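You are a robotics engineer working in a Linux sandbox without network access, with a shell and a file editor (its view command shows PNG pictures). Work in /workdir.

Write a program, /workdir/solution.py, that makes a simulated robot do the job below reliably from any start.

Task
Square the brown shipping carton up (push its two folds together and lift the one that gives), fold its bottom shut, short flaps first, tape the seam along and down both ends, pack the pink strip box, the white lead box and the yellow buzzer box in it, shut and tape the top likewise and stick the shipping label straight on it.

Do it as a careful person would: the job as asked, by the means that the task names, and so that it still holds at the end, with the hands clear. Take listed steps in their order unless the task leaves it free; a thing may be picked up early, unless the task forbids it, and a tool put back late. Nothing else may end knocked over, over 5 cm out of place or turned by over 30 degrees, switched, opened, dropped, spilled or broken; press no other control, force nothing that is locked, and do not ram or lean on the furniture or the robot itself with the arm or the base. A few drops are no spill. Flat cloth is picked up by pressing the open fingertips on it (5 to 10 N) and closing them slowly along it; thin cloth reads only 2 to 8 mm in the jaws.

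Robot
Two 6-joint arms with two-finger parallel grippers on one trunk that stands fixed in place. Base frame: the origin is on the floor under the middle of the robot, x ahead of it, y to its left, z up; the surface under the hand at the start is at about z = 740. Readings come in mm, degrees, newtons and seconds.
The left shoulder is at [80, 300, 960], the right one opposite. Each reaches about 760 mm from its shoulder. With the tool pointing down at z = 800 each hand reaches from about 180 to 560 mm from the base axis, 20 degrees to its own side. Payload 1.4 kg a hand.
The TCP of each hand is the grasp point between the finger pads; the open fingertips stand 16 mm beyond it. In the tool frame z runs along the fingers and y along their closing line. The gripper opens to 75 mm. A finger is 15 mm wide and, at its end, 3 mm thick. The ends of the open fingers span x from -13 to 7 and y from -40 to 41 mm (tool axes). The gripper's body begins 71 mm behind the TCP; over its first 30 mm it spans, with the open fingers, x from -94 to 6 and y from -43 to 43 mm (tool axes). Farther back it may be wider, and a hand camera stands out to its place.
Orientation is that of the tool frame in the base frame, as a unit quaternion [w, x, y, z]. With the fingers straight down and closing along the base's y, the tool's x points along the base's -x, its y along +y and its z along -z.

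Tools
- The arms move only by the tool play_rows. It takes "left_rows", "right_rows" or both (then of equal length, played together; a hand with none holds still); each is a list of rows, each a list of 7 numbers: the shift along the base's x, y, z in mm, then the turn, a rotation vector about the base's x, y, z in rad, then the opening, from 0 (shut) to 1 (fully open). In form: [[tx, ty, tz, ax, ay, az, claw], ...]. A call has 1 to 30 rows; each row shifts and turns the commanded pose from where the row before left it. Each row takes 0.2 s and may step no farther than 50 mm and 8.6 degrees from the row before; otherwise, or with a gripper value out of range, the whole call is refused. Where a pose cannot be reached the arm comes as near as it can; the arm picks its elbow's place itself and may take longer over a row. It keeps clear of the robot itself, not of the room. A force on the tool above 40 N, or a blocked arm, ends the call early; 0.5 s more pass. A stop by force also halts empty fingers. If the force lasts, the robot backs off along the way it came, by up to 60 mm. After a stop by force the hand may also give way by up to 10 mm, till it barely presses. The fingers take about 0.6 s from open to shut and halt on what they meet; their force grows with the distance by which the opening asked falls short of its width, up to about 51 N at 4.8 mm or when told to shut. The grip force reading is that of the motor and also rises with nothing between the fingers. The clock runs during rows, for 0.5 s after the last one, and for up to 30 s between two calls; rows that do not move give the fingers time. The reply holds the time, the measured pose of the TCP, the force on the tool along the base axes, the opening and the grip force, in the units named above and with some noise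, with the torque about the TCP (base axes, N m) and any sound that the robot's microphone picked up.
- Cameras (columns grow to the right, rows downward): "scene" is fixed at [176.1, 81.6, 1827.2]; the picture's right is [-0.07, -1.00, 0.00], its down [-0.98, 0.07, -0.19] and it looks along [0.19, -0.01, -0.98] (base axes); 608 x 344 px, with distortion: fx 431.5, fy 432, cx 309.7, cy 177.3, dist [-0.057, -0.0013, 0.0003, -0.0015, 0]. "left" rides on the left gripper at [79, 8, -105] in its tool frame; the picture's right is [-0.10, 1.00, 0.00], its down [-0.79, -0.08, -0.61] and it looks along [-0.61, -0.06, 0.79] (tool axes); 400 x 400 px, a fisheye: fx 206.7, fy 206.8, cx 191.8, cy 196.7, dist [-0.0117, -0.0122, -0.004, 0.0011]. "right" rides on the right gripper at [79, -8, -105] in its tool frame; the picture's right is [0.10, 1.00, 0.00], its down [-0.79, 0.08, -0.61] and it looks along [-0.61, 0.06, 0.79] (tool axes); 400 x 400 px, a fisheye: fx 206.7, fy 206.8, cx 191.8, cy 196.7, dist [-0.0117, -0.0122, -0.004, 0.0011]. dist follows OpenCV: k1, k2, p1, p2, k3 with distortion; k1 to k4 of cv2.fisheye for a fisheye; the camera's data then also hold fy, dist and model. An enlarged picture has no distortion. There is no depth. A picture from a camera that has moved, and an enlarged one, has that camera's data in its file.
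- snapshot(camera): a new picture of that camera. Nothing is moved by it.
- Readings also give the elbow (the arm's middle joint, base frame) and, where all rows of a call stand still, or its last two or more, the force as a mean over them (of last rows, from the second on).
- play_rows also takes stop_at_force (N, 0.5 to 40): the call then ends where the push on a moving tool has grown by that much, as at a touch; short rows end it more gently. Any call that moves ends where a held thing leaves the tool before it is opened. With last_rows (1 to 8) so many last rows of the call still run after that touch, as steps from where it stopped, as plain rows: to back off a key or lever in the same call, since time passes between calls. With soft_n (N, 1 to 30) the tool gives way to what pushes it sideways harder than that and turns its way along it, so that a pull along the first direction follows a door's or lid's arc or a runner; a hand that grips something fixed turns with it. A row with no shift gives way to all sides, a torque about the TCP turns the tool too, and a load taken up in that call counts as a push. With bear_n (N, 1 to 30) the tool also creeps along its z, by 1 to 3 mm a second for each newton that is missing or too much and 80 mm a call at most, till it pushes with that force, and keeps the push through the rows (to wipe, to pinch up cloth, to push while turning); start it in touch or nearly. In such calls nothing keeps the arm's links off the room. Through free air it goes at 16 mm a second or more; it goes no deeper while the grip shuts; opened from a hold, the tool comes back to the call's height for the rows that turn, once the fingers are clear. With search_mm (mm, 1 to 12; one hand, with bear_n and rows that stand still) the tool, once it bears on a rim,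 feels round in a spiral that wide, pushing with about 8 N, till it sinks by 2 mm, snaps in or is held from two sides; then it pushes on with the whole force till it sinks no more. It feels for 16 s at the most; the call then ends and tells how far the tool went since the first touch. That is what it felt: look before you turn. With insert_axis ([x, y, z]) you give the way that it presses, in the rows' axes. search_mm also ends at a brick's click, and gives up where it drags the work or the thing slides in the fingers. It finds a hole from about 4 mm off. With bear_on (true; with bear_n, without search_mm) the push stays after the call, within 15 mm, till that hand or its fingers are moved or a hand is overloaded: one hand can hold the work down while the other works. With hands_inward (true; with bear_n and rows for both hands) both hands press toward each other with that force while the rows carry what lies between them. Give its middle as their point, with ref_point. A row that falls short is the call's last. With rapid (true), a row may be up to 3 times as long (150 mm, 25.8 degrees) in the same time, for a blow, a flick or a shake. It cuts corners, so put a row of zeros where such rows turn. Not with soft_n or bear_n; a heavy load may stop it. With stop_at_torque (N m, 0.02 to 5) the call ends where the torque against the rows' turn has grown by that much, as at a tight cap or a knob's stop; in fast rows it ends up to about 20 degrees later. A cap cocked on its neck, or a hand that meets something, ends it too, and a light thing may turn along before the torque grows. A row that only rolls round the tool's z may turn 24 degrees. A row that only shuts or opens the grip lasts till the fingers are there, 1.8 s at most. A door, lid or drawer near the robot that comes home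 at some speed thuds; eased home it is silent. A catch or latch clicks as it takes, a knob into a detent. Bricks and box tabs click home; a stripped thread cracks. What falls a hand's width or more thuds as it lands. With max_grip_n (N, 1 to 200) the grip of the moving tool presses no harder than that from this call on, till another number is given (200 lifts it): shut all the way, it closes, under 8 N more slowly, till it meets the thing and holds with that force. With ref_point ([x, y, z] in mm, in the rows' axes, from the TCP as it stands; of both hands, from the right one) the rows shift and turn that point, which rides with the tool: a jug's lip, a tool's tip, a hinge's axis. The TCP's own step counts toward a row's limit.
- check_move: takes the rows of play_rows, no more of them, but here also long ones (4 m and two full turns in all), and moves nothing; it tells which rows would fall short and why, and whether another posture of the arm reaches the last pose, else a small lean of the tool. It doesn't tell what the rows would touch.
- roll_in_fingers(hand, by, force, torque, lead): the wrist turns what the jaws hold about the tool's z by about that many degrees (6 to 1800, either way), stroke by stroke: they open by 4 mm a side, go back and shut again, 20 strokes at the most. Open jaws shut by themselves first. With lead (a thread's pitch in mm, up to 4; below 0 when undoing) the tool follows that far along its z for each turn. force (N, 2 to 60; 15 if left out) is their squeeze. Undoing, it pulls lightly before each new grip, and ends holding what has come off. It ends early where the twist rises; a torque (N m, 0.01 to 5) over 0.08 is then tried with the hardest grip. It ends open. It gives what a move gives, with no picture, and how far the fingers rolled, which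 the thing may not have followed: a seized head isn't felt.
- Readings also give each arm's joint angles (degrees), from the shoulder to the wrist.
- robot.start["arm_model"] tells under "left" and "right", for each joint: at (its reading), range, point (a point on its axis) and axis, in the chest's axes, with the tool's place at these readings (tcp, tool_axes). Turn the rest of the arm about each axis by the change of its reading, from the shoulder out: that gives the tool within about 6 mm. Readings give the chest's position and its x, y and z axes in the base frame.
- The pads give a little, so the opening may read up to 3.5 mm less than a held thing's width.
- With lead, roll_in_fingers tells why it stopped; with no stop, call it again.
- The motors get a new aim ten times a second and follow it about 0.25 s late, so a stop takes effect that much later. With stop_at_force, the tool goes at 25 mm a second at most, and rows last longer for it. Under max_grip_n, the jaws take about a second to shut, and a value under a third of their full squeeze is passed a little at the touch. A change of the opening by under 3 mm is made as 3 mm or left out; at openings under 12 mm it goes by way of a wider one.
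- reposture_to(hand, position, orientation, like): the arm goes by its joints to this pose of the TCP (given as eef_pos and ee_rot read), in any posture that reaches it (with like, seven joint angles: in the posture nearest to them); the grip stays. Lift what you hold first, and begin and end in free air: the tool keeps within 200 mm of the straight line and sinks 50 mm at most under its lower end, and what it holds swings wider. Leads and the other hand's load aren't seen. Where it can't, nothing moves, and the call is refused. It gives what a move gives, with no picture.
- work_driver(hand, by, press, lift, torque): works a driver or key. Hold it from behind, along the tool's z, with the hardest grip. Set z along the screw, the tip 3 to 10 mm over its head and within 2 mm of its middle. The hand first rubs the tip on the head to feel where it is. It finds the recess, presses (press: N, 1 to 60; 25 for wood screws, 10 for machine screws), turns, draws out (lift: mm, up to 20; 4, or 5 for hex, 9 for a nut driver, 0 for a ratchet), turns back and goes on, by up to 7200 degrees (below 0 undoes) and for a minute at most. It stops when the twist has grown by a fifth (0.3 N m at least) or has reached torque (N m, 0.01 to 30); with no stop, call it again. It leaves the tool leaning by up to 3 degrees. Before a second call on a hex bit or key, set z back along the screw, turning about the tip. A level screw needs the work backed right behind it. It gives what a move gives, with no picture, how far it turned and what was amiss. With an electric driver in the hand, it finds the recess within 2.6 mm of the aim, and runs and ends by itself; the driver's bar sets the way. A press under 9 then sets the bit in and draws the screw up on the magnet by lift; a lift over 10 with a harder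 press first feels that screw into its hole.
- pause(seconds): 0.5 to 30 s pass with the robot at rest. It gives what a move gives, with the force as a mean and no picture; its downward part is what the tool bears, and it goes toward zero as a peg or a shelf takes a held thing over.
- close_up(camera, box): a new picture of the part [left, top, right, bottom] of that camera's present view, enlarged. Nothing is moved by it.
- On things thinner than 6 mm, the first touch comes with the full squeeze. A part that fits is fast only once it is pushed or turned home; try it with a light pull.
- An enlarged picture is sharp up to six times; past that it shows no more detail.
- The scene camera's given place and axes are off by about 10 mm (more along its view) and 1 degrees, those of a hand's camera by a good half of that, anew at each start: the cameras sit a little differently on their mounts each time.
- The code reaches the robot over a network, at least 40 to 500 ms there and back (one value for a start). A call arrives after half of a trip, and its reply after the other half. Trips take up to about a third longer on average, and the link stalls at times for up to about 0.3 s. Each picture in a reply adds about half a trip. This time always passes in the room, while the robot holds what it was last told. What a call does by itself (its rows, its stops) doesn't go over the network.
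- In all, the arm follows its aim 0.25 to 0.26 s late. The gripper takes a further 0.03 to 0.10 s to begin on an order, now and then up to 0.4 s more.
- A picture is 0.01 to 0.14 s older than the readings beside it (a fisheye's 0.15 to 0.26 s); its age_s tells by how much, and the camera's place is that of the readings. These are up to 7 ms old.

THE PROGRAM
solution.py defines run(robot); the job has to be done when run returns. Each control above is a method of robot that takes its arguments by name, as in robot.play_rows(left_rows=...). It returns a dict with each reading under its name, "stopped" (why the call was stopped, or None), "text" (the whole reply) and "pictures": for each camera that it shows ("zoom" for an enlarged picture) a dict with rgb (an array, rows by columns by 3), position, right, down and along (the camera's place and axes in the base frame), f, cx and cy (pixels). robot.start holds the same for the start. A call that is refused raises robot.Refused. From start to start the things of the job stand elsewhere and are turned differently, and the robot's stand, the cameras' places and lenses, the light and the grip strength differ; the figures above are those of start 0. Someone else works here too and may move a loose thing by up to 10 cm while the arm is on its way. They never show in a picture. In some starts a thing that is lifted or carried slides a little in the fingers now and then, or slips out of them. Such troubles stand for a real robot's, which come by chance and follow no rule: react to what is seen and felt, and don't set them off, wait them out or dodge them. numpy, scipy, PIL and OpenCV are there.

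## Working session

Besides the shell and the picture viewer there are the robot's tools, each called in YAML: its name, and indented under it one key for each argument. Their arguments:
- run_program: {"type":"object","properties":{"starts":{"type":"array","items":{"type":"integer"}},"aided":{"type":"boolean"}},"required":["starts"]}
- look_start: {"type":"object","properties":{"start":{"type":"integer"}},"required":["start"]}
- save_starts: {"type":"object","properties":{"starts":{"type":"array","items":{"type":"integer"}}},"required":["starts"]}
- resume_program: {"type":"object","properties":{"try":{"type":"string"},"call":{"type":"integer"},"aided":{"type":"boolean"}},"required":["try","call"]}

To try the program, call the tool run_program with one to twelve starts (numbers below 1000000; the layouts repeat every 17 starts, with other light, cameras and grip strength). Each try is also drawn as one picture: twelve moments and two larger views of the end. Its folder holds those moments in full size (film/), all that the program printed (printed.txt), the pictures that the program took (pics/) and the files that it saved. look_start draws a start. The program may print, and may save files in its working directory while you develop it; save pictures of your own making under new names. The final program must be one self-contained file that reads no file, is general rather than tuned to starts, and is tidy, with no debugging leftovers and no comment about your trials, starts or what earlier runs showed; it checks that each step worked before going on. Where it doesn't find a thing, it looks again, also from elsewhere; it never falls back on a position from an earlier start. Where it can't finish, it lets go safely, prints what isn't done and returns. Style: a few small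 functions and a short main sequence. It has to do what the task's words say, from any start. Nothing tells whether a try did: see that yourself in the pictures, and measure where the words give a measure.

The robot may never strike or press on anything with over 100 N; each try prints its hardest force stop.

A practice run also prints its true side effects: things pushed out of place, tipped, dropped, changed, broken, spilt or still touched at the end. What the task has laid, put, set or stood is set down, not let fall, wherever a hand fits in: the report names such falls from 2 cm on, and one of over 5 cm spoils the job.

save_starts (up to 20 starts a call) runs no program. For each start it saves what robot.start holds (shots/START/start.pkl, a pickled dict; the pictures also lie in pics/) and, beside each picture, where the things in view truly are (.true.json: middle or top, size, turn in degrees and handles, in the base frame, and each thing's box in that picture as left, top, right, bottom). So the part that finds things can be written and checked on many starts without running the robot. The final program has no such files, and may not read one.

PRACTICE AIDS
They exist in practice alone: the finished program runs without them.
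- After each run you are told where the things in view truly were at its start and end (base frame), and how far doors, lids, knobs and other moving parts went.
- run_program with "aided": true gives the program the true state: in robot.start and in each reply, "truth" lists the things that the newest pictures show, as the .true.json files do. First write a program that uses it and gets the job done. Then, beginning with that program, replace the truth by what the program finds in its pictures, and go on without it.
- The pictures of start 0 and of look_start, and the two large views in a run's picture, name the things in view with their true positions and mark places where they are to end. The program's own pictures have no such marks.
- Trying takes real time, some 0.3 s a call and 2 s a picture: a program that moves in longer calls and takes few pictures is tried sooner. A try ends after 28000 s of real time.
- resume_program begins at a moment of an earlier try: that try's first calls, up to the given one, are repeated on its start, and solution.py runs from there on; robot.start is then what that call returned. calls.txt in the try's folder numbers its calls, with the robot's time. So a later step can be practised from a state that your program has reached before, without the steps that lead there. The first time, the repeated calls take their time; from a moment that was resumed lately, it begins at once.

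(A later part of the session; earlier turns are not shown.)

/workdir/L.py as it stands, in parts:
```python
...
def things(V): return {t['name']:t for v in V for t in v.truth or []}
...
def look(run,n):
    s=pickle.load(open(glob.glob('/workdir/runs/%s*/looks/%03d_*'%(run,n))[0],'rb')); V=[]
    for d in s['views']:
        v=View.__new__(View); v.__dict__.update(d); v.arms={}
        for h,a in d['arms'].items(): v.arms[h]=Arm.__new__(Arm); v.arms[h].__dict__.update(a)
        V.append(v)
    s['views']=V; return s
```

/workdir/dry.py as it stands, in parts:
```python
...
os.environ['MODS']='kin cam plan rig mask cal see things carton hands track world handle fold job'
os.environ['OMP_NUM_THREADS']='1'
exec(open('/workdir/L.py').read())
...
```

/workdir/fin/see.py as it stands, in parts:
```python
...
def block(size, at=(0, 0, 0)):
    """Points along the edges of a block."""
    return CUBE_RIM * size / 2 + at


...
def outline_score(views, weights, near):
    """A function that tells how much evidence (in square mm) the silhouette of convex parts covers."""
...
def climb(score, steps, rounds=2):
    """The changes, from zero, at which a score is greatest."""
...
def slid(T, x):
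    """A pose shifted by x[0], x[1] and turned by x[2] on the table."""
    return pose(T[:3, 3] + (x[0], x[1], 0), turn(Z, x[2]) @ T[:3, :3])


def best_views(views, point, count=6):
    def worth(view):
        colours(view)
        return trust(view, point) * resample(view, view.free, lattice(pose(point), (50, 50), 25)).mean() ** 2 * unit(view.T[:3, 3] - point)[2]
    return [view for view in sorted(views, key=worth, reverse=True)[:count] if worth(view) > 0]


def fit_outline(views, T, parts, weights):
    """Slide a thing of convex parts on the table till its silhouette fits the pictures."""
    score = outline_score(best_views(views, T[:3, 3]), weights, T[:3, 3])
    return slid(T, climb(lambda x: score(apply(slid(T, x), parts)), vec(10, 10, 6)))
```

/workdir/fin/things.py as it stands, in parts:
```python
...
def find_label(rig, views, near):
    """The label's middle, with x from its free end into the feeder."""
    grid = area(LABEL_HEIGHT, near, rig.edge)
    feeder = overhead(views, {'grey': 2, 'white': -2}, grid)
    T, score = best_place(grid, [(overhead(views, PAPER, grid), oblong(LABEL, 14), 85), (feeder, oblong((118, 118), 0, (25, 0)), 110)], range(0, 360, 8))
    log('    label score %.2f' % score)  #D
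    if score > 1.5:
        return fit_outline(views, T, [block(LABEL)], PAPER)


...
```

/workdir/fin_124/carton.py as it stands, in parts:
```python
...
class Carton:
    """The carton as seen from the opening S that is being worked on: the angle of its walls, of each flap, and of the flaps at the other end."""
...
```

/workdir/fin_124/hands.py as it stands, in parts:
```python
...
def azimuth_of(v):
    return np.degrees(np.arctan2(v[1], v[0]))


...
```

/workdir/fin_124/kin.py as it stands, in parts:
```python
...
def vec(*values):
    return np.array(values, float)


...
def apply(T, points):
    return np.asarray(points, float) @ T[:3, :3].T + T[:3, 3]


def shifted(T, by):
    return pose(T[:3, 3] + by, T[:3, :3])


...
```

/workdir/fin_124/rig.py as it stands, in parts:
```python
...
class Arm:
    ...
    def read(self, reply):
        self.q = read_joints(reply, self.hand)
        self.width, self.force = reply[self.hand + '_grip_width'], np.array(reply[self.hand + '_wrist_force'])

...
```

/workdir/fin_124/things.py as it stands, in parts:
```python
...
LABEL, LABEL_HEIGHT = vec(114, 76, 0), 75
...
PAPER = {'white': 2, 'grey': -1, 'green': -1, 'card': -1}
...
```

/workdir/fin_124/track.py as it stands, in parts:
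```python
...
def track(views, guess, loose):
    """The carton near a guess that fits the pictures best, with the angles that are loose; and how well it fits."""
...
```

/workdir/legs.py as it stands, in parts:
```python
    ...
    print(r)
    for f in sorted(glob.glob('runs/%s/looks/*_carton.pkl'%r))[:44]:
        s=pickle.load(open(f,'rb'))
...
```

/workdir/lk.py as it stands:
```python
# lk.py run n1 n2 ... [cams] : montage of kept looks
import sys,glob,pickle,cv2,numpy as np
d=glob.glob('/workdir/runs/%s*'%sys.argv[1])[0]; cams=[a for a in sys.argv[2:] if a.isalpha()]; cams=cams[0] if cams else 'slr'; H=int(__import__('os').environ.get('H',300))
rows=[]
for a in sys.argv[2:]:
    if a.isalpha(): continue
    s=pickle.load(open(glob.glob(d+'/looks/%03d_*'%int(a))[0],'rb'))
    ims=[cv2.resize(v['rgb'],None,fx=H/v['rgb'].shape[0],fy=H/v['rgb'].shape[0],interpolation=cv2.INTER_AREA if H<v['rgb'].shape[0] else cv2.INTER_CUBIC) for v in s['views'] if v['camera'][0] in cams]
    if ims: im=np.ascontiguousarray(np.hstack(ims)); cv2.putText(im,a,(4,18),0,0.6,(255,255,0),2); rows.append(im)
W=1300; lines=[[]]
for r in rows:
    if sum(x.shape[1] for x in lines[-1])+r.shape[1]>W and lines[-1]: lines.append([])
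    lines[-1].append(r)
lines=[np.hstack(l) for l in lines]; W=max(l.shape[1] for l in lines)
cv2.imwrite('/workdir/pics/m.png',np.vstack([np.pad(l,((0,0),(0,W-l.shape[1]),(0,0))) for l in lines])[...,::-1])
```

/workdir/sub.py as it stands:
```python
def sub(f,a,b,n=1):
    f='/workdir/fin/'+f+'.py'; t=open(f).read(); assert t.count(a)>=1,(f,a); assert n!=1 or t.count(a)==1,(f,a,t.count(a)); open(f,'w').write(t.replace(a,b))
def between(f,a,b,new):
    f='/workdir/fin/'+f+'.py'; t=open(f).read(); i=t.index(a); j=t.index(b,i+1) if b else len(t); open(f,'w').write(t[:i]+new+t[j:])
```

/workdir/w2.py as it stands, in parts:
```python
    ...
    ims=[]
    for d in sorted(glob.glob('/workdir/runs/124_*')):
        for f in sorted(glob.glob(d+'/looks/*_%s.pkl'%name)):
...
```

```bash
cd /workdir; H=400 python3 lk.py 124_start44 89 90 94; grep -h "label \[" runs/124_start*/log.txt | grep "#" | cut -c1-100 | awk '{print}' | head -60; sed -n '/== 11/,$p' runs/124_start44/log.txt | sed -n 22,50p | cut -c1-160
```

```text
   #71 t998 label [ 601. -252.] -13 err [-1.6  0.2] 0.4 ['s', 'r']
   #78 t1076 label [ 601. -252.] -13 err [-1.6  0.3] 0.2 ['s', 'r']
   #85 t1154 label [ 601. -252.] -13 err [-1.6  0.3] 0.2 ['s', 'r']
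   #26 t412 label [ 534. -285.] 5 err [-1.4  1.5] 0.2 ['s', 'r']
   #91 t1154 label [ 534. -285.] 4 err [-2.   1.6] -0.2 ['s', 'r']
   #79 t1303 label [ 651. -276.] -23 err [-1.7  1.2] -0.2 ['s', 'r']
   #106 t1661 label [ 651. -276.] -22 err [-1.3  1. ] 0.1 ['s', 'r']
   #116 t1788 label [ 651. -276.] -23 err [-1.4  1.2] -0.1 ['s', 'r']
   #84 t1161 label [ 689. -292.] -7 err [-6.7  2.4] -0.1 ['s', 'r']
   #31 t603 label [ 549. -447.] -6 err [-1.6  3.7] -0.0 ['s', 'r']
   #102 t2579 label [ 549. -446.] -6 err [-1.4  4. ] -0.3 ['s']
   #109 t2659 label [ 550. -446.] -6 err [-1.1  4. ] -0.1 ['s']
   #114 t2702 label [ 550. -446.] -6 err [-1.1  3.9] -0.2 ['s']
   #56 t798 label [ 585. -371.] -2 err [-2.1  2.9] 0.3 ['s', 'r']
   #71 t941 label [ 584. -371.] -2 err [-2.9  2.8] 0.3 ['s', 'r']
   #76 t997 label [ 585. -371.] -2 err [-2.   2.7] 0.3 ['s', 'r']
   #81 t1049 label [ 584. -371.] -2 err [-2.8  2.8] 0.1 ['s', 'r']
   #70 t1033 label [ 563. -338.] -5 err [-4.   0.4] -1.5 ['s', 'r']
   #74 t1067 label [ 563. -338.] -4 err [-3.9 -0. ] -0.9 ['s', 'r']
   #78 t1101 label [ 563. -338.] -4 err [-3.8 -0.3] -0.6 ['s', 'r']
   #22 t371 label [ 696. -252.] -2 err [-2.5  2.3] -0.2 ['s']
   #89 t1131 label [ 683. -250.] -4 err [-15.6   4.6] -1.9 ['s', 'r']
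   #93 t1150 label [ 696. -252.] -2 err [-2.4  2.1] -0.1 ['s']
   #94 t1160 label [ 681. -250.] -3 err [-17.8   4.6] -1.5 ['s', 'r']
   #97 t1172 label [ 696. -252.] -2 err [-2.9  2.2] -0.2 ['s']
   #98 t1181 label [ 682. -249.] -4 err [-16.9   5.4] -1.8 ['s', 'r']
   #101 t1192 label [ 697. -252.] -2 err [-2.3  2.2] -0.1 ['s']
   #102 t1202 label [ 694. -250.] -4 err [-5.2  4.2] -2.5 ['s', 'r']
   #51 t782 label [ 503. -342.] 1 err [-2.   1.9] 0.2 ['s', 'r']
   #91 t1229 label [ 502. -342.] 2 err [-2.2  1.6] 0.3 ['s', 'r']
   #95 t1267 label [ 503. -342.] 1 err [-1.9  1.7] 0.1 ['s', 'r']
   #110 t1472 label [ 501. -342.] 2 err [-3.4  1.7] 0.3 ['s', 'r']
   #7 t211 label [ 593. -329.] 7 err [-3.   3.3] 0.4 ['s', 'r']
   #15 t308 label [ 593. -329.] 8 err [-2.9  3.2] 0.9 ['s', 'r']
   #23 t404 label [ 593. -329.] 7 err [-2.8  3.3] 0.4 ['s', 'r']
   #84 t1175 label [ 571. -402.] -28 err [-2.4  3. ] -1.0 ['s', 'r']
   #16 t328 label [ 460. -288.] 1 err [-1.4  1.8] 0.2 ['s', 'r']
   #104 t1475 label [ 460. -288.] 1 err [-1.9  2.2] 0.2 ['s', 'r']
   #95 t1172 sl [408.7  15.2 843. ] yaw 6.2 tip 0 w=92 n=88 f=94 l=82 r=84 fit 0.56 | off [ 0.8 -0.1] 0.8 l-8 r-6 tip 0
    gun score 2.01
   #96 t1172 gun [ 476. -434.] 16 err [-0.6  1.8] 0.8 ['s', 'r']
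    label score 2.56
   #97 t1172 label [ 696. -252.] -2 err [-2.9  2.2] -0.2 ['s']
label grip (0, 30) 10
site (0, 0, 0) worth 10
    label score 2.20
   #98 t1181 label [ 682. -249.] -4 err [-16.9   5.4] -1.8 ['s', 'r']
MISHAP the label feeder has moved call 1018
   #99 t1192 sl [408.7  14.8 843. ] yaw 6.1 tip 0 w=92 n=82 f=93 l=82 r=83 fit 0.54 | off [ 0.8 -0.5] 0.7 n-8 l-8 r-7 tip 0
    gun score 2.00
   #100 t1192 gun [ 476. -434.] 16 err [-0.2  1.6] 0.6 ['s', 'r']
    label score 2.54
   #101 t1192 label [ 697. -252.] -2 err [-2.3  2.2] -0.1 ['s']
label grip (0, 30) 10
site (0, 0, 0) worth 10
    label score 2.23
   #102 t1202 label [ 694. -250.] -4 err [-5.2  4.2] -2.5 ['s', 'r']
     label up (array([292., 212.,  67.]), 'yaw', np.float64(-8.930330022903533), 'tilt', 36) w 0.1
   #104 t1218 slr [408.8  15.1 843. ] yaw 5.7 tip 0 w=92 n=82 f=93 l=82 r=83 fit 0.39 | off [ 0.9 -0.2] 0.4 n-8 l-8 r-7 tip 0
     label over (array([-19., -27.,  81.]), 'yaw', np.float64(91.37963267079039), 'tilt', 45) w 0.1
   dab t1232 l at [366.   63.3 858.8] err [-4.7 -1.6  2.3] 1.3deg F [0.4 0.1 9.8] w 0.0
   dab t1242 l at [370.5  22.1 857.8] err [-4.2 -2.9  1.3] 1.2deg F [ 0.5 -0.2 10.3] w 0.0
   dab t1245 l at [378.8 -16.2 858.1] err [-0.1  0.5  1.6] 1.0deg F [0.  0.1 9.8] w 0.0
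   dab t1249 l at [399.3 -14.5 856.4] err [-1.5 -0.  -0. ] 0.6deg F [ 0.4 -1.1  9.9] w 0.0
   dab t1252 l at [394.8  25.5 857.3] err [-1.8 -1.8  0.8] 0.9deg F [-0.6 -1.3  9.9] w 0.0
   dab t1256 l at [390.   67.2 857.5] err [-2.4 -1.9  1. ] 1.2deg F [-1.7 -0.6 10. ] w 0.0
   dab t1260 l at [338.4  60.3 858.1] err [-10.2  -4.3   1.6] 3.2deg F [-0.7  0.3 11.1] w 0.0
```

View /workdir/pics/m.png

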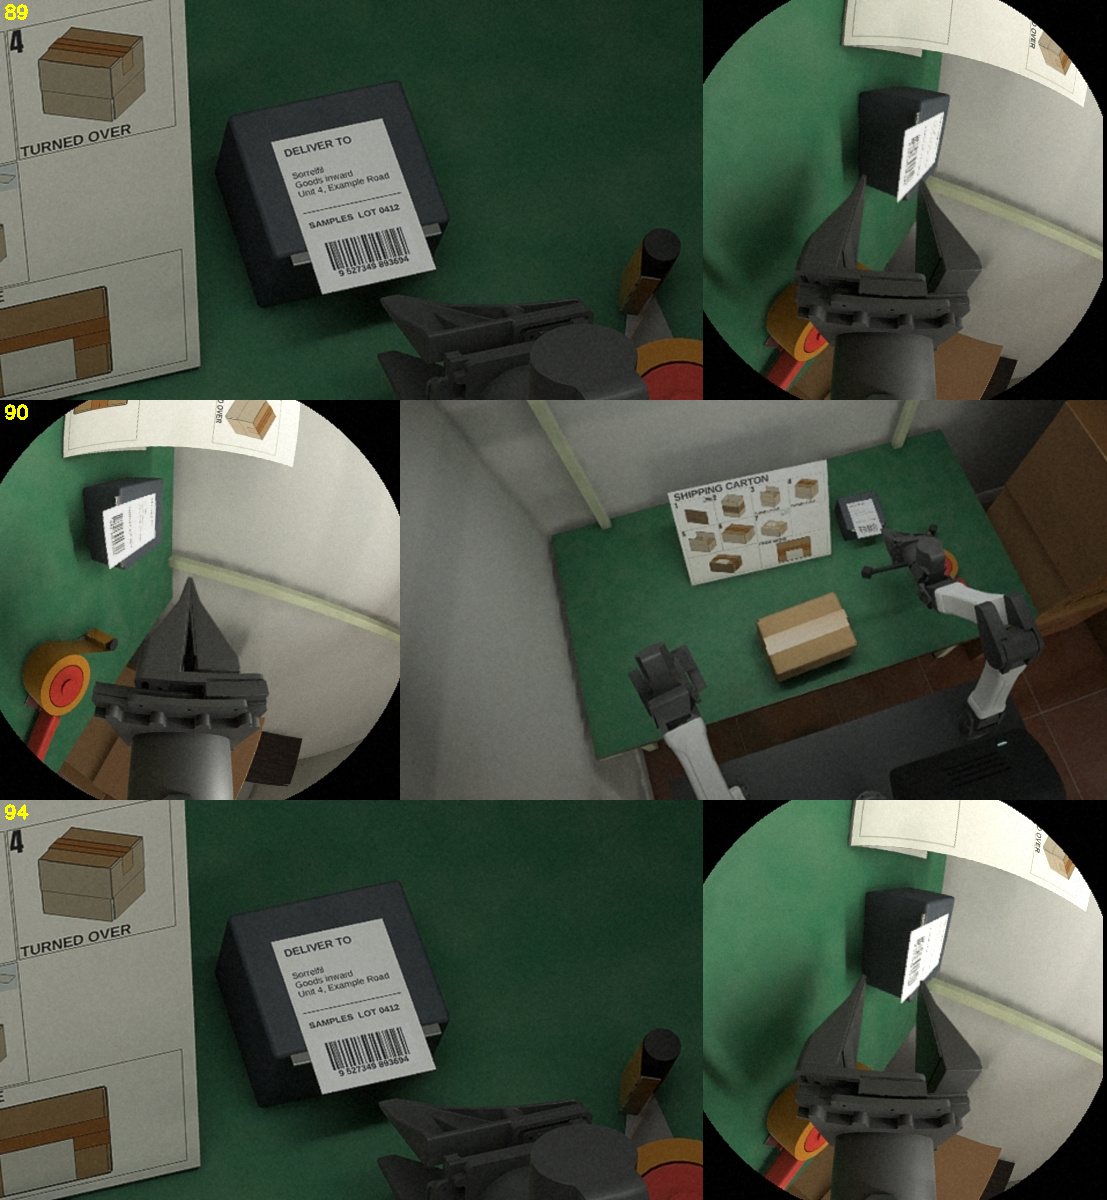

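```bash
cd /workdir; cat fin/see.py fin/mask.py fin/cam.py
```

```text
from mask import *

HUES = {'green': (-52, -33), 'card': (19, -35), 'grey': (-2, -8), 'pink': (36, -2), 'yellow': (14, -105), 'red': (90, -17), 'tape': (42, -75)}
CUBE_RIM = np.array([p for p in itertools.product((-1, -0.33, 0.33, 1), repeat=3) if (np.abs(p) == 1).sum() > 1])


def colours(view):
    """For each known colour, how likely each pixel shows it; the table's green sets the white balance."""
    if not hasattr(view, 'colours'):
        logs = 100 * np.log(cv2.GaussianBlur(view.rgb.astype(np.float32), (0, 0), 0.6) + 2)
        hue = logs[..., ::2] - logs[..., 1:2]
        green = hue[np.linalg.norm(hue - HUES['green'], axis=2) < 25]
        if len(green) > 2000:
            hue -= (np.median(green, 0) - HUES['green']).clip(-12, 12)
        like = np.array([np.exp(-((hue - np.float32(h)) ** 2).sum(2).clip(0, 9000) / 250) for h in HUES.values()])
        view.colours, view.free = dict(zip(HUES, like / like.sum(0))), open_part(view).astype(np.float32)
        view.colours['lemon'] = ((-hue[..., 1] - 1.3 * np.abs(hue[..., 0]) - 18) / 25).clip(0, 1)
        view.colours['rose'] = ((hue[..., 0] + 0.8 * (hue[..., 1] + 8).clip(None, 0) - 6) / 20).clip(0, 1)
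        view.colours['white'] = view.colours['grey'] * ((logs[..., 1] - (np.median(logs[..., 1][view.free > 0]) + 15)) / 20).clip(0, 1)
    return view.colours


def evidence(view, weights):
    """A picture that speaks for (above 0) or against a thing, from weights of colours."""
    return sum(w * colours(view)[name] for name, w in weights.items()) * view.free


def scale_at(view, points):
    """Pixels to a millimetre at these places."""
    return view.f[0] / np.linalg.norm(points - view.T[:3, 3], axis=-1)


def trust(view, points):
    return 0.25 if view.camera == 'scene' else np.minimum(1.0, scale_at(view, points) / 0.8) ** 3


def overhead(views, weights, grid):
    """The mean evidence of the views on a level grid; 0 where none of them sees it."""
    total, share = 0, 0.01
    for view in views:
        weight = trust(view, grid) * units(view.T[:3, 3] - grid)[..., 2].clip(0) ** 2
        total = total + weight * resample(view, evidence(view, weights), grid)
        share = share + weight * resample(view, view.free, grid)
    return (total / share).astype(np.float32)


def best_place(grid, layers, yaws):
    """The pose on a grid where patterns (functions of the thing's x and y) fit their pictures best, and the score."""
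    step, best = np.linalg.norm(grid[0, 1] - grid[0, 0]), (-np.inf, None)
    for yaw in yaws:
        score = 0
        for picture, pattern, reach in layers:
            spots = lattice(np.eye(4), [step * np.ceil(reach / step)] * 2, step) @ turn(Z, yaw)
            score = score + cv2.filter2D(picture, -1, pattern(spots[..., 0], spots[..., 1]).astype(np.float32), borderType=cv2.BORDER_CONSTANT)
        peak = np.unravel_index(score.argmax(), score.shape)
        best = max(best, (score[peak], pose(grid[peak], turn(Z, yaw))), key=lambda b: b[0])
    return best[1], best[0]


def oblong(size, rim=0.0, at=(0, 0)):
    """Pattern that takes the mean within an oblong, less the mean of a rim round it."""
    def pattern(x, y):
        out = np.maximum(np.abs(x - at[0]) - size[0] / 2, np.abs(y - at[1]) - size[1] / 2)
        inside, around = out < 0, (out >= 0) & (out < rim)
        return inside / inside.sum() - around / max(1, around.sum())
    return pattern


def block(size, at=(0, 0, 0)):
    """Points along the edges of a block."""
    return CUBE_RIM * size / 2 + at


def tiles(size, counts):
    """A block cut into smaller ones, whose edges stay nearly straight in a fisheye."""
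    return np.array([(CUBE / 2 + np.r_[k] + 0.5) * size / counts - size / 2 for k in np.ndindex(*counts)])


def silhouette(view, parts):
    """The window of the picture that holds these convex parts, and their mask in it."""
    px = view.project(parts)
    seen = np.isfinite(px).all(-1)
    if seen.sum() < 3:
        return np.s_[:0, :0], np.zeros((0, 0), np.uint8)
    size = view.rgb.shape[1::-1]
    low, high = px[seen].min(0).clip(0, size).astype(int), (px[seen].max(0) + 2).clip(0, size).astype(int)
    mask = np.zeros((high - low)[::-1], np.uint8)
    for part, ok in zip(px, seen) if mask.size else ():
        if ok.sum() > 2:
            cv2.fillConvexPoly(mask, cv2.convexHull(((part[ok] - low).clip(-2000, 2000) * 16).astype(np.int32)), 1, shift=4)
    return np.s_[low[1]:high[1], low[0]:high[0]], mask


def outline_score(views, weights, near):
    """A function that tells how much evidence (in square mm) the silhouette of convex parts covers."""
    proofs = [(view, evidence(view, weights) * np.float32(trust(view, near) / scale_at(view, near) ** 2)) for view in views]

    def score(parts):
        shapes = [silhouette(view, parts) for view, _ in proofs]
        return sum(float((proof[window] * mask).sum()) for (_, proof), (window, mask) in zip(proofs, shapes))
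    return score


def climb(score, steps, rounds=2):
    """The changes, from zero, at which a score is greatest."""
    x = np.zeros(len(steps))
    for k in range(rounds):
        simplex = np.vstack([x, x + np.eye(len(x)) * (-0.4) ** k])
        x = minimize(lambda x: -score(x * steps), x, method='Nelder-Mead', options={'initial_simplex': simplex, 'xatol': 0.03, 'fatol': np.inf, 'maxfev': 60 * len(x)}).x
    return x * steps


def slid(T, x):
    """A pose shifted by x[0], x[1] and turned by x[2] on the table."""
    return pose(T[:3, 3] + (x[0], x[1], 0), turn(Z, x[2]) @ T[:3, :3])


def best_views(views, point, count=6):
    def worth(view):
        colours(view)
        return trust(view, point) * resample(view, view.free, lattice(pose(point), (50, 50), 25)).mean() ** 2 * unit(view.T[:3, 3] - point)[2]
    return [view for view in sorted(views, key=worth, reverse=True)[:count] if worth(view) > 0]


def fit_outline(views, T, parts, weights):
    """Slide a thing of convex parts on the table till its silhouette fits the pictures."""
    score = outline_score(best_views(views, T[:3, 3]), weights, T[:3, 3])
    return slid(T, climb(lambda x: score(apply(slid(T, x), parts)), vec(10, 10, 6)))
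from rig import *

FINGER_HULL = np.array([(7, 0, 16), (-13, 0, 16), (7, 4, 16), (-13, 4, 16), (7, 34, -58), (7, 0, -62), (-80, 0, -62), (-80, 34, -58)])
CUBE = np.array([(x, y, z) for x in (-1, 1) for y in (-1, 1) for z in (-1, 1)], float)


def arm_hulls(arm):
    """Corner points of convex pieces that cover an arm."""
    T = arm.at()
    points = chain(arm.hand, joints_for(arm.hand, T)[0])[1]
    hand = [(FINGER_HULL + (0, arm.width / 2, 0)) * (1, s, 1) for s in (1, -1)]
    hand += [CUBE * (51, 66, 25) + (-43, 0, -85), CUBE * (36, 36, 48) + (-44, 0, -155)]
    stalk = [CUBE * (50, 9, 9) + (30, 0, -120), CUBE * 16 + (79, 8 * SIDE[arm.hand], -105)]
    links = [np.vstack([a + 30 * CUBE, b + 30 * CUBE]) for a, b in zip(points[1:4], points[2:5])]
    return [apply(T, p) for p in hand], [apply(T, p) for p in stalk] + links


def paint(view, mask, corners, value=1):
    """Fill the picture of a convex body."""
    px = view.project(np.vstack([a + (corners - a) * s for a in corners for s in (0, 0.25, 0.5)]))
    px = px[np.isfinite(px).all(1)].clip(-3000, 3000)
    if len(px) > 2:
        cv2.fillConvexPoly(mask, cv2.convexHull(px.round().astype(np.int32)), value)
    return mask


def open_part(view):
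    """The part of a picture that the robot's own arms leave free."""
    mask = np.zeros(view.rgb.shape[:2], np.uint8)
    for hand, arm in view.arms.items():
        near, far = arm_hulls(arm)
        for corners in near + ([] if hand == view.camera else far):
            paint(view, mask, corners)
    if view.model == 'fisheye':
        rows, columns = np.indices(mask.shape)
        mask[(np.hypot(columns - view.c[0], rows - view.c[1]) > view.f[0]) | (rows > 330)] = 1
    return 1 - cv2.dilate(mask, np.ones((5, 5), np.uint8))


def resample(view, image, points, outside=0):
    """The values of a picture-sized array at a grid of points in space."""
    px = np.nan_to_num(view.project(points), nan=-9).clip(-9, 9999).astype(np.float32)
    return cv2.remap(image, px[..., 0], px[..., 1], cv2.INTER_LINEAR, borderValue=outside)


def lattice(F, half, step):
    """A grid of points in the x-y plane of the frame F; columns follow x and rows y."""
    xs, ys = (np.arange(-h, h + step / 2, step) for h in half)
    return F[:3, 3] + xs[None, :, None] * F[:3, 0] + ys[:, None, None] * F[:3, 1]
from kin import *


class View:
    """A picture with its lens and its pose T (camera to base frame)."""

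    def __init__(self, picture):
        self.rgb = np.ascontiguousarray(picture['rgb'])
        u, _, vt = np.linalg.svd(np.column_stack([picture[k] for k in ('right', 'down', 'along')]))
        self.T = pose(picture['position'], u @ vt)
        self.f = vec(picture['f'], picture.get('fy', picture['f']))
        self.c = vec(picture['cx'], picture['cy'])
        self.model, self.dist = picture.get('model'), np.asarray(picture.get('dist', []), float)

    def project(self, points, T=None):
        """Pixels of points in the base frame; nan where the lens cannot see them."""
        p = apply(inv(self.T if T is None else T), points)
        side = np.maximum(np.hypot(p[..., 0], p[..., 1]), 1e-9)
        angle, k = np.arctan2(side, p[..., 2]), self.dist
        if self.model == 'fisheye':
            a = angle ** 2
            r = angle * (1 + a * (k[0] + a * (k[1] + a * (k[2] + a * k[3]))))
            xy = p[..., :2] * np.where(angle < 1.25, r / side, np.nan)[..., None]
        else:
            xy = p[..., :2] / np.where(angle < 1.05, p[..., 2], np.nan)[..., None]
            if len(k):
                x, y = xy[..., 0], xy[..., 1]
                a = x * x + y * y
                g = 1 + a * (k[0] + a * (k[1] + a * k[4]))
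                xy = np.stack([x * g + 2 * k[2] * x * y + k[3] * (a + 2 * x * x),
                               y * g + 2 * k[3] * x * y + k[2] * (a + 2 * y * y)], -1)
        return xy * self.f + self.c

    def rays(self, pixels):
        """Unit directions in the base frame through these pixels."""
        px = np.asarray(pixels, float).reshape(-1, 1, 2)
        K = np.array([[self.f[0], 0, self.c[0]], [0, self.f[1], self.c[1]], [0, 0, 1]])
        undo = cv2.fisheye.undistortPoints if self.model == 'fisheye' else cv2.undistortPoints
        xy = undo(px, K, self.dist if len(self.dist) else np.zeros(5)).reshape(-1, 2)
        d = np.column_stack([xy, np.ones(len(xy))]) @ self.T[:3, :3].T
        return d / np.linalg.norm(d, axis=1, keepdims=True)

    def on_level(self, pixels, z):
        """Where the rays through these pixels meet the height z."""
        d = self.rays(pixels)
        return self.T[:3, 3] + d * ((z - self.T[2, 3]) / d[:, 2])[:, None]
```

```bash
cd /workdir; python3 - <<'E'
from sub import *
sub('see','''def fit_outline(views, T, parts, weights):
    """Slide a thing of convex parts on the table till its silhouette fits the pictures."""
    score = outline_score(best_views(views, T[:3, 3]), weights, T[:3, 3])
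    return slid(T, climb(lambda x: score(apply(slid(T, x), parts)), vec(10, 10, 6)))''','''def fit_outline(views, T, parts, weights, steps=(10, 10, 6)):
    """Slide and turn a thing of convex parts till its silhouette fits the pictures; a fourth step also frees its height."""
    def moved(x):
        return shifted(slid(T, x), x[3:].sum() * Z)
    score = outline_score(best_views(views, T[:3, 3]), weights, T[:3, 3])
    return moved(climb(lambda x: score(apply(moved(x), parts)) - 3 * x[3:] @ x[3:], vec(*steps)))''')
sub('things','''[block(LABEL)], PAPER)''','''[block(LABEL)], PAPER, (10, 10, 6, 4))''')
E
cat > /tmp/a3.py <<'E'
import os
os.environ['MODS']='kin cam plan rig mask cal see things carton hands track world handle fold job'
exec(open('/workdir/L.py').read())
np.set_printoptions(precision=1,suppress=True,linewidth=200)
def log(*a): pass
for d in sorted(glob.glob('/workdir/runs/12[0-4]_*')):
    for f in sorted(glob.glob(d+'/looks/*_label.pkl')):
        s=look(d.split('/')[-1],int(f.split('/')[-1][:3]))
        if '11_' not in s['step']: continue
        t=things(s['views']).get('shipping label'); rig=types.SimpleNamespace(edge=280,blocks={})
        F=find_label(rig,s['views'],s['near']); P=apply(s['G'],t['centre'])
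        print(d[-11:],f[-13:-4],[v.camera[0] for v in s['views']],P,'old',s['found'][:3,3]-P,'new',F[:3,3]-P,'%.1f'%(azimuth_of(F[:3,0])-azimuth_of(s['G'][:3,0])-t['yaw']-90))
E
python3 /tmp/a3.py
```

```text
124_start35 091_label ['s', 'r'] [ 535.7 -286.4  815. ] old [-2.   1.6  0. ] new [-1.5  0.8 -0.4] -0.2
124_start37 084_label ['s', 'r'] [ 695.7 -294.6  815. ] old [-6.7  2.4  0. ] new [-1.   0.  -2.8] 0.9
124_start44 089_label ['s', 'r'] [ 698.9 -254.6  815. ] old [-15.6   4.6   0. ] new [ 1.  -0.5 -7.7] -0.0
124_start44 093_label ['s'] [ 698.9 -254.6  815. ] old [-2.4  2.1  0. ] new [-2.8  2.4  0.1] 0.0
124_start44 094_label ['s', 'r'] [ 698.9 -254.6  815. ] old [-17.8   4.6   0. ] new [ 1.2 -1.  -8.6] -0.1
124_start44 097_label ['s'] [ 698.9 -254.6  815. ] old [-2.9  2.2  0. ] new [-2.6  2.2 -0.1] -0.1
124_start44 098_label ['s', 'r'] [ 698.9 -254.6  815. ] old [-16.9   5.4   0. ] new [ 1.3 -0.7 -8.7] 0.2
124_start44 101_label ['s'] [ 698.9 -254.6  815. ] old [-2.3  2.2  0. ] new [-2.4  2.1 -0. ] -0.1
124_start44 102_label ['s', 'r'] [ 698.9 -254.6  815. ] old [-5.2  4.2  0. ] new [ 1.4 -0.5 -8.4] 0.1
124_start45 110_label ['s', 'r'] [ 504.5 -343.6  815. ] old [-3.4  1.7  0. ] new [-1.6  1.1 -1. ] 0.2
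124_start48 084_label ['s', 'r'] [ 573.6 -404.7  815. ] old [-2.4  3.   0. ] new [ 0.   0.4 -2.8] -0.1
124_start49 104_label ['s', 'r'] [ 462.1 -290.2  815. ] old [-1.9  2.2  0. ] new [-2.5  2.4  0.4] -0.3
```

```bash
cd /workdir; cat > /tmp/a4.py <<'E'
import os
os.environ['MODS']='kin cam plan rig mask cal see things carton hands track world handle fold job'
os.environ['OMP_NUM_THREADS']='1'
exec(open('/workdir/L.py').read())
np.set_printoptions(precision=1,suppress=True,linewidth=200)
def log(*a): pass
def rep(V,s):
    g=Carton(s['guess'][0],**s['guess'][1]); c,fit=track(V,g,s['loose']); T=s['true']
    return '%-3s fit %5.2f '%(''.join(v.camera[0] for v in V),fit)+('' if not T else '%-12s %4.1f %-14s'%((c.S-T[0])[:2,3],azimuth_of(c.S[:3,0])-azimuth_of(T[0][:3,0]),' '.join('%s%+.0f'%(k[0],c.angles[k]-T[1][k]) for k in s['loose'])))
for d in sorted(glob.glob('/workdir/runs/124_*'))[int(sys.argv[1])::2]:
    for f in sorted(glob.glob(d+'/looks/*_carton.pkl')):
        s=look(d.split('/')[-1],int(f.split('/')[-1][:3])); V=s['views']
        keepv=[v for v in V if v.camera=='scene' or np.linalg.norm(v.arms[v.camera].push)<9]
        if len(keepv)<len(V) and 'tape' in s['step']: print(d[-2:],f[-14:-11],s['step'][:8],rep(V,s),'|',rep(keepv,s),flush=True)
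E
python3 /tmp/a4.py 0 > /tmp/o0 & python3 /tmp/a4.py 1 > /tmp/o1; wait; cat /tmp/o0 /tmp/o1
```

```text
34 027 04_tape_ sl  fit  0.13 [ 1.8 -5.2]   0.4 n-2 f-4        | s   fit  0.39 [-1.2  0.2]  -0.1 n-5 f+4       
34 067 09_tape_ sl  fit  0.04 [ 2.2 -4. ]  -0.1 n-6 f-5        | s   fit  0.40 [-1.6 -0.4]  -0.0 n+4 f-5       
34 074 09_tape_ sl  fit  0.02 [ 2.6 -4.2]  -0.1 n-8 f-5        | s   fit  0.41 [-1.2 -0.3]  -0.2 n+4 f-5       
34 081 09_tape_ sl  fit  0.02 [ 2.  -4.5]   0.1 n-8 f-5        | s   fit  0.37 [-1.9 -0.6]   0.0 n+3 f-5       
34 088 09_tape_ sl  fit  0.04 [ 2.4 -3.7]  -0.2 n-6 f-5        | s   fit  0.37 [-1.3 -0.2]  -0.2 n+5 f-4       
36 054 04_tape_ sl  fit  0.23 [ 0.4 -1. ]   1.8 n-5 f+4        | s   fit  0.41 [ 2.4 -0.4]   0.3 n-13 f+3      
39 049 04_tape_ sl  fit  0.21 [ 5.9 -2.2]   0.1 n-0 f-3        | s   fit  0.32 [0.6 3. ]     0.8 n-6 f+6       
39 091 09_tape_ sl  fit  0.15 [ 2.2 -2.1]   1.4 n+2 f+0        | s   fit  0.38 [-0.2  1.9]   0.1 n+4 f-6       
43 033 04_tape_ sl  fit  0.08 [ 0.1 -3.8]   1.4 n-3 f-2        | s   fit  0.53 [-2.3  2. ]  -0.7 n-2 f+1       
45 032 04_tape_ sl  fit  0.28 [0.8 0.3]     0.9 n-3 f+6        | s   fit  0.46 [-0.7  1.8]   0.7 n-8 f+4       
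45 081 09_tape_ sl  fit  0.28 [-0.1 -0.5]   0.5 n+2 f-2        | s   fit  0.48 [-1.6  1.1]   0.1 n+3 f-8       
45 098 09_tape_ sl  fit  0.33 [-0.4 -0.3]   0.6 n+6 f-3        | s   fit  0.55 [-1.4  0.6]   0.5 n+6 f-8       
48 034 04_tape_ sl  fit  0.20 [ 3.3 -3. ]  -0.2 n-1 f+0        | s   fit  0.39 [0.3 0.8]    -0.1 n-8 f+5       
48 072 09_tape_ sl  fit  0.26 [ 1.7 -0.7]  -1.1 n+2 f-2        | s   fit  0.41 [-0.3  0.1]  -0.5 n+5 f-9       
35 041 04_tape_ sl  fit  0.11 [ 3.6 -1.4]   0.9 n-2 f-3        | s   fit  0.39 [-0.6  3.2]  -0.7 n-7 f+4       
35 079 09_tape_ sl  fit  0.23 [0.2 0.3]    -0.5 n+0 f-2        | s   fit  0.48 [-0.9  1.9]  -1.0 n+5 f-8       
37 032 04_tape_ sl  fit  0.20 [ 6.8 -4. ]  -0.5 n-2 f-0        | s   fit  0.44 [0.2 1.5]    -0.7 n-6 f+5       
37 072 09_tape_ sl  fit  0.16 [ 3.5 -2.5]  -0.3 n-0 f-4        | s   fit  0.45 [0.4 1. ]    -0.9 n+5 f-7       
40 031 04_tape_ sl  fit  0.10 [ 5.7 -2. ]  -1.8 n-3 f-3        | s   fit  0.34 [0.4 3. ]    -0.7 n-5 f+4       
44 037 04_tape_ sl  fit  0.22 [ 2.7 -0.2]   0.8 n-2 f+5        | s   fit  0.35 [1.5 2. ]     0.1 n-9 f+6       
44 077 09_tape_ sl  fit  0.20 [ 0.6 -0.9]   1.9 n-4 f+4        | s   fit  0.41 [0.7 1.4]    -0.3 n-2 f-1       
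49 048 04_tape_ sl  fit  0.26 [ 1.4 -0.7]   0.2 n-1 f+11       | s   fit  0.36 [-0.9  2.5]  -0.1 n-6 f+4       
49 090 09_tape_ sl  fit  0.28 [-1.5 -0. ]   0.0 n+4 f-4        | s   fit  0.36 [-2.3  1.3]  -0.4 n+4 f-8       
```

```bash
cd /workdir; for s in 35 44 45; do echo "=========== $s"; grep -v "^    \(span\|arrived\)\|score" runs/124_start$s/log.txt | grep -B13 -A5 "MISHAP" | grep -v "label" | cut -c1-170 | head -64; done
```

```text
=========== 35
   #20 t352 slr [404.  -53.6 918. ] yaw -0.5 tip 0 w=88 n=0 f=4 l=64 r=63 fit 0.43 | off [-0.6  1.5] -1.1 f+5 tip 0
   far t367 l at [427.3  49.  938.7] err [-1.4 -1.2  0.3] 1.2deg F [0.7 0.5 3.2] w 2.6
   #21 t374 slr [405.2 -53.5 918. ] yaw 0.1 tip 0 w=88 n=1 f=68 l=89 r=89 fit 0.34 | off [-0.8 -0.8] 0.4  tip 0
    near 15 6 [-24.9  10.9  59.8]
    near 18 4 [-26.3  13.8  58.7]
    near 19 5 [-26.1  14.1  56.6]
    near 19 7 [-26.   14.7  56.8]
    near 21 8 [-26.5  16.8  56.3]
    near 30 9 [-26.   26.   54.3]
    near 45 9 [-25.6  40.5  45.1]
    near 49 7 [-25.   43.8  43.1]
   #22 t388 slr [409.  -53.9 918. ] yaw 1.4 tip 0 w=88 n=65 f=67 l=89 r=89 fit 0.27 | off [ 1.  -2.3] 1.2 n+18 tip 0
   #23 t397 slr [453.4 -67.8 918. ] yaw -3.1 tip 0 w=88 n=25 f=40 l=89 r=89 fit 0.31 | off [-0.  -0.6] 0.4  tip 0
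MISHAP the long flaps did not fold call 339
UNREACHABLE right [ 412.5 -133.6 1095.5] (array([ 17.2,  29.3,  40.6, 100. ,  32.6, -71.2]), np.float64(-12.015633471531629))
   #24 t412 sr [452.7 -66.3 918. ] yaw -3.2 tip 0 w=86 n=24 f=41 l=90 r=91 fit 0.45 | off [-0.7  0.8] 0.4  tip 0
   #25 t412 gun [ 535. -469.] -1 err [-1.1  0.9] -0.5 ['s', 'r']
   #27 t412 pink [394. 502.] -0 err [ 1.  -3.1] -0.1 ['s', 'l']
=========== 44
   #13 t282 slr [365.6 -16.8 918. ] yaw -1.1 tip 0 w=87 n=0 f=0 l=63 r=0 fit 0.35 | off [3.8 0.6] 0.8  tip 0
   #14 t287 slr [366.1 -16.5 918. ] yaw -1.6 tip 0 w=87 n=0 f=3 l=63 r=0 fit 0.32 | off [ 4.3 -0.6] 0.3  tip 0
   flap t291 l at [447.   84.7 976. ] err [-0.9 -0.6  1.1] 0.5deg F [-3.7  0.9  0.5] w 2.5
   #15 t299 slr [365.6 -15.9 918. ] yaw -3.1 tip 0 w=86 n=0 f=3 l=63 r=1 fit 0.33 | off [3.8 0.2] -1.2  tip 0
    short by -1
   short t310 r at [360.4 -91.6 900. ] err [-0.8  2.8 -0.8] 1.1deg F [0.2 1.7 3.5] w 0.0
   #16 t314 slr [363.6 -18.  918. ] yaw -1.6 tip 0 w=87 n=0 f=3 l=63 r=77 fit 0.29 | off [3.7 0.3] 0.3  tip 0
== 3 fold_long_flaps call 267 t314
site (0, 0, 0) worth 10
   #17 t320 slr [407.4 -52.8 918. ] yaw 0.6 tip 0 w=87 n=0 f=3 l=63 r=77 fit 0.27 | off [2.1 1. ] 0.4  tip 0
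   #18 t328 slr [410.3 -55.6 918. ] yaw 0.2 tip 0 w=87 n=0 f=3 l=63 r=77 fit 0.35 | off [ 4.4 -1.3] -0.1  tip 0
   far t342 l at [430.   39.2 983.4] err [-3.9 -9.3 45. ] 7.8deg F [-1.6  5.3 16.2] w 16.2
   #19 t350 slr [436.5 -21.4 918. ] yaw 1.8 tip 0 w=87 n=7 f=78 l=89 r=89 fit -0.31 | off [10. 45.] -1.3 n+8 f+20 tip 17
MISHAP the carton is not as it should be call 294
UNREACHABLE right [ 352.7  -69.8 1110. ] (array([ 30.5,  17.8,  54.8,  88.7,  29.3, -56.1]), np.float64(-0.7166552291601676))
UNREACHABLE right [ 359.6  -95.9 1108.2] (array([ 27.2,  14.9,  58.8,  86.8,  27. , -51.6]), np.float64(1.1980893436548996))
   #20 t371 sr [475.9 -52.9 918. ] yaw 6.0 tip 0 w=86 n=-0 f=42 l=67 r=86 fit 0.39 | off [0.4 0.6] 1.0 f+10 l-14 tip 0
   #21 t371 gun [ 475. -435.] 16 err [0.2 1.5] 0.9 ['s', 'r']
--
== 10 put_gun_back call 914 t1072
   #85 t1080 gun [ 474. -437.] 32 err [-0.2 -1.1] 1.0 ['s', 'r']
   grip t1085 r at [ 434.7 -483.2  762.6] err [ 0.5 -0.8 -0.4] 0.3deg F [ 0.5 -0.2  0.4] w 21.8
   #86 t1096 gun [ 476. -437.] 16 err [-0.8 -1.4] 1.0 ['s', 'r']
site (0, 0, 0) worth 10
   #87 t1105 slr [387.5 -78.4 843. ] yaw 42.4 tip 0 w=92 n=90 f=90 l=89 r=89 fit 0.38 | off [1.6 0.4] -0.8  tip 0
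   slid t1115 l at [456.7 134.8 821.9] err [-8.7  1.9 -3.7] 2.9deg F [-0.2  5.5 -1.7] w 56.1
   slid t1115 r at [346.5 -99.9 828.7] err [17.4 -8.7  3.1] 4.8deg F [ 0.4 -6.6  3.2] w 56.1
   #88 t1118 slr [409.5  14.8 843. ] yaw 5.5 tip 0 w=92 n=90 f=90 l=89 r=89 fit 0.36 | off [ 1.6 -0.5] 0.1  tip 0
   #91 t1150 slr [408.2  15.1 843. ] yaw 5.8 tip 0 w=92 n=87 f=95 l=83 r=87 fit 0.53 | off [ 0.4 -0.2] 0.5 f+5 l-7 tip 0
   #92 t1150 gun [ 476. -434.] 16 err [-0.7  1.9] 0.7 ['s', 'r']
site (0, 0, 0) worth 10
   #95 t1172 sl [408.7  15.2 843. ] yaw 6.2 tip 0 w=92 n=88 f=94 l=82 r=84 fit 0.56 | off [ 0.8 -0.1] 0.8 l-8 r-6 tip 0
   #96 t1172 gun [ 476. -434.] 16 err [-0.6  1.8] 0.8 ['s', 'r']
site (0, 0, 0) worth 10
   #99 t1192 sl [408.7  14.8 843. ] yaw 6.1 tip 0 w=92 n=82 f=93 l=82 r=83 fit 0.54 | off [ 0.8 -0.5] 0.7 n-8 l-8 r-7 tip 0
   #100 t1192 gun [ 476. -434.] 16 err [-0.2  1.6] 0.6 ['s', 'r']
site (0, 0, 0) worth 10
=========== 45
site (0, 0, 0) worth 10
   #44 t710 sl [366.9  -2.5 819.1] yaw 1.2 tip 0 w=93 n=0 f=0 l=0 r=0 fit 0.41 | off [1.8 1.6] -0.3  tip 0
   flap t717 l at [389.3   6.7 946.3] err [ 1.2 -0.4  0.9] 0.7deg F [-2.   1.7 -1.2] w 2.7
   stood t726 l at [462.4  49.2 898.9] err [ 0.4 -0.8  0.9] 0.5deg F [0.2 0.3 1.7] w 2.7
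   #45 t731 sl [388.4  37.7 843. ] yaw -1.3 tip 0 w=93 n=1 f=-2 l=0 r=1 fit 0.57 | off [0.8 1.3] -1.1  tip 0
== 6 pack call 575 t731
   #46 t738 white [236. 398.] 1 err [1.3 0.6] 0.6 ['s', 'l']
   grip t749 l at [272.2 400.1 780.7] err [2.7 1.3 3.4] 0.6deg F [ 1.2  0.8 -2.9] w 0.0
   #47 t754 white [256. 323.] -1 err [ 0.4 -0.4] 0.6 ['s', 'l']
   #48 t760 white [256. 324.] -1 err [0.5 0.4] 0.5 ['s', 'l']
   grip t767 l at [294.2 323.4 776.5] err [ 3.9  0.6 -0.8] 0.7deg F [-1.6 -1.3  2.2] w 54.0
     HEARD heard: thud
STOP stopped in row 6 (left hand): the held thing left the tool; the commanded pose is now the measured one [] ['left']
MISHAP something slipped out of the fingers call 610
   #49 t782 sl [386.5  36.7 843. ] yaw -0.7 tip 0 w=93 n=1 f=-2 l=-0 r=3 fit 0.61 | off [-1.1  0.4] -0.5  tip 0
   #50 t782 gun [ 386. -490.] 22 err [0.4 2.1] -0.0 ['s', 'r']
   #52 t782 pink [418. 397.] 0 err [-0.1 -2.4] -0.2 ['s', 'l']
   #53 t782 white [321. 275.] 154 err [ 1.3 -0.8] 0.6 ['s', 'l']
--
     over roller [95.5 -1.7 17. ] F [ 5.8  3.  -3.5] w 21.9 
     first half roller [ 9.4  1.3 14.1] F [3.8 2.8 2.3] w 21.9 grip off [-3.   0.1 -8. ]
     second half roller [-91.6  -1.2  13.9] F [ 1.4 -4.5  0.9] w 21.9 
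     edge roller [-98.6  -2.4  13.8] F [ 2.5 -1.1  1.1] w 21.9 
     round roller [-132.    -1.4  -20.6] F [-1.5  0.2 -1.2] w 21.9 
     down roller [-125.7   -0.4  -55.4] F [-5.3 -0.4 -1.5] w 21.9 grip off [-1.9  0.1 -7.4]
     cut roller [-131.7    8.8  -46.8] F [-5.   3.  -4.2] w 21.9 
     away roller [-156.    -1.8  -72.3] F [ 3.3 -2.8 -2.2] w 21.9 
   #85 t1202 gun [ 400. -498.] 24 err [0.4 0.2] 0.3 ['s', 'r']
   #86 t1202 s [399.2 -59.6 843. ] yaw 46.5 tip 0 w=92 n=93 f=89 l=89 r=89 fit 0.33 | off [-0.6  1. ] -0.1 n+40 f+36 tip 0
camera left (-40, 62, 0, 230) 10 1.00
camera right (100, 50, 0, 230) 7 0.86
   #88 t1215 slr [398.8 -59.8 843. ] yaw 46.2 tip 0 w=92 n=54 f=51 l=89 r=89 fit 0.45 | off [-1.   0.8] -0.4  tip 0
MISHAP the tape does not hold the seam call 974
UNREACHABLE right [ 496.5 -214.2 1019.7] (array([  4.5,  55.4,  13.8, 114.6,  32.2, -97. ]), np.float64(-33.133060894472614))
   #89 t1229 sr [398.4 -60.2 843. ] yaw 46.7 tip 0 w=92 n=55 f=58 l=80 r=87 fit 0.54 | off [-1.4  0.4] 0.1 f+5 l-9 tip 0
   #90 t1229 gun [ 400. -499.] 23 err [-0.2 -1.2] -0.2 ['s', 'r']
site (10, 20, 4) worth 10
   #92 t1242 gun [ 400. -498.] 23 err [ 0.4 -0.4] -0.2 ['s', 'r']
   grip t1251 r at [ 368.  -531.8  763.8] err [-0.2 -1.3 -0.2] 0.4deg F [-1.8  3.   0.9] w 21.9
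STOP stopped in row 1 (right hand): the held thing left the tool; the commanded pose is now the measured one [] ['right']
MISHAP something slipped out of the fingers call 1006
   #93 t1267 sr [398.2 -59.9 843. ] yaw 46.8 tip 0 w=92 n=55 f=89 l=73 r=87 fit 0.52 | off [-1.7  0.7] 0.2 f+36 l-16 tip 0
   #94 t1267 gun [ 402. -514.] 23 err [0.3 1. ] 1.0 ['s', 'r']
site (10, 20, 4) worth 10
   #96 t1278 gun [ 402. -514.] 22 err [0.2 0.9] 0.2 ['s', 'r']
```

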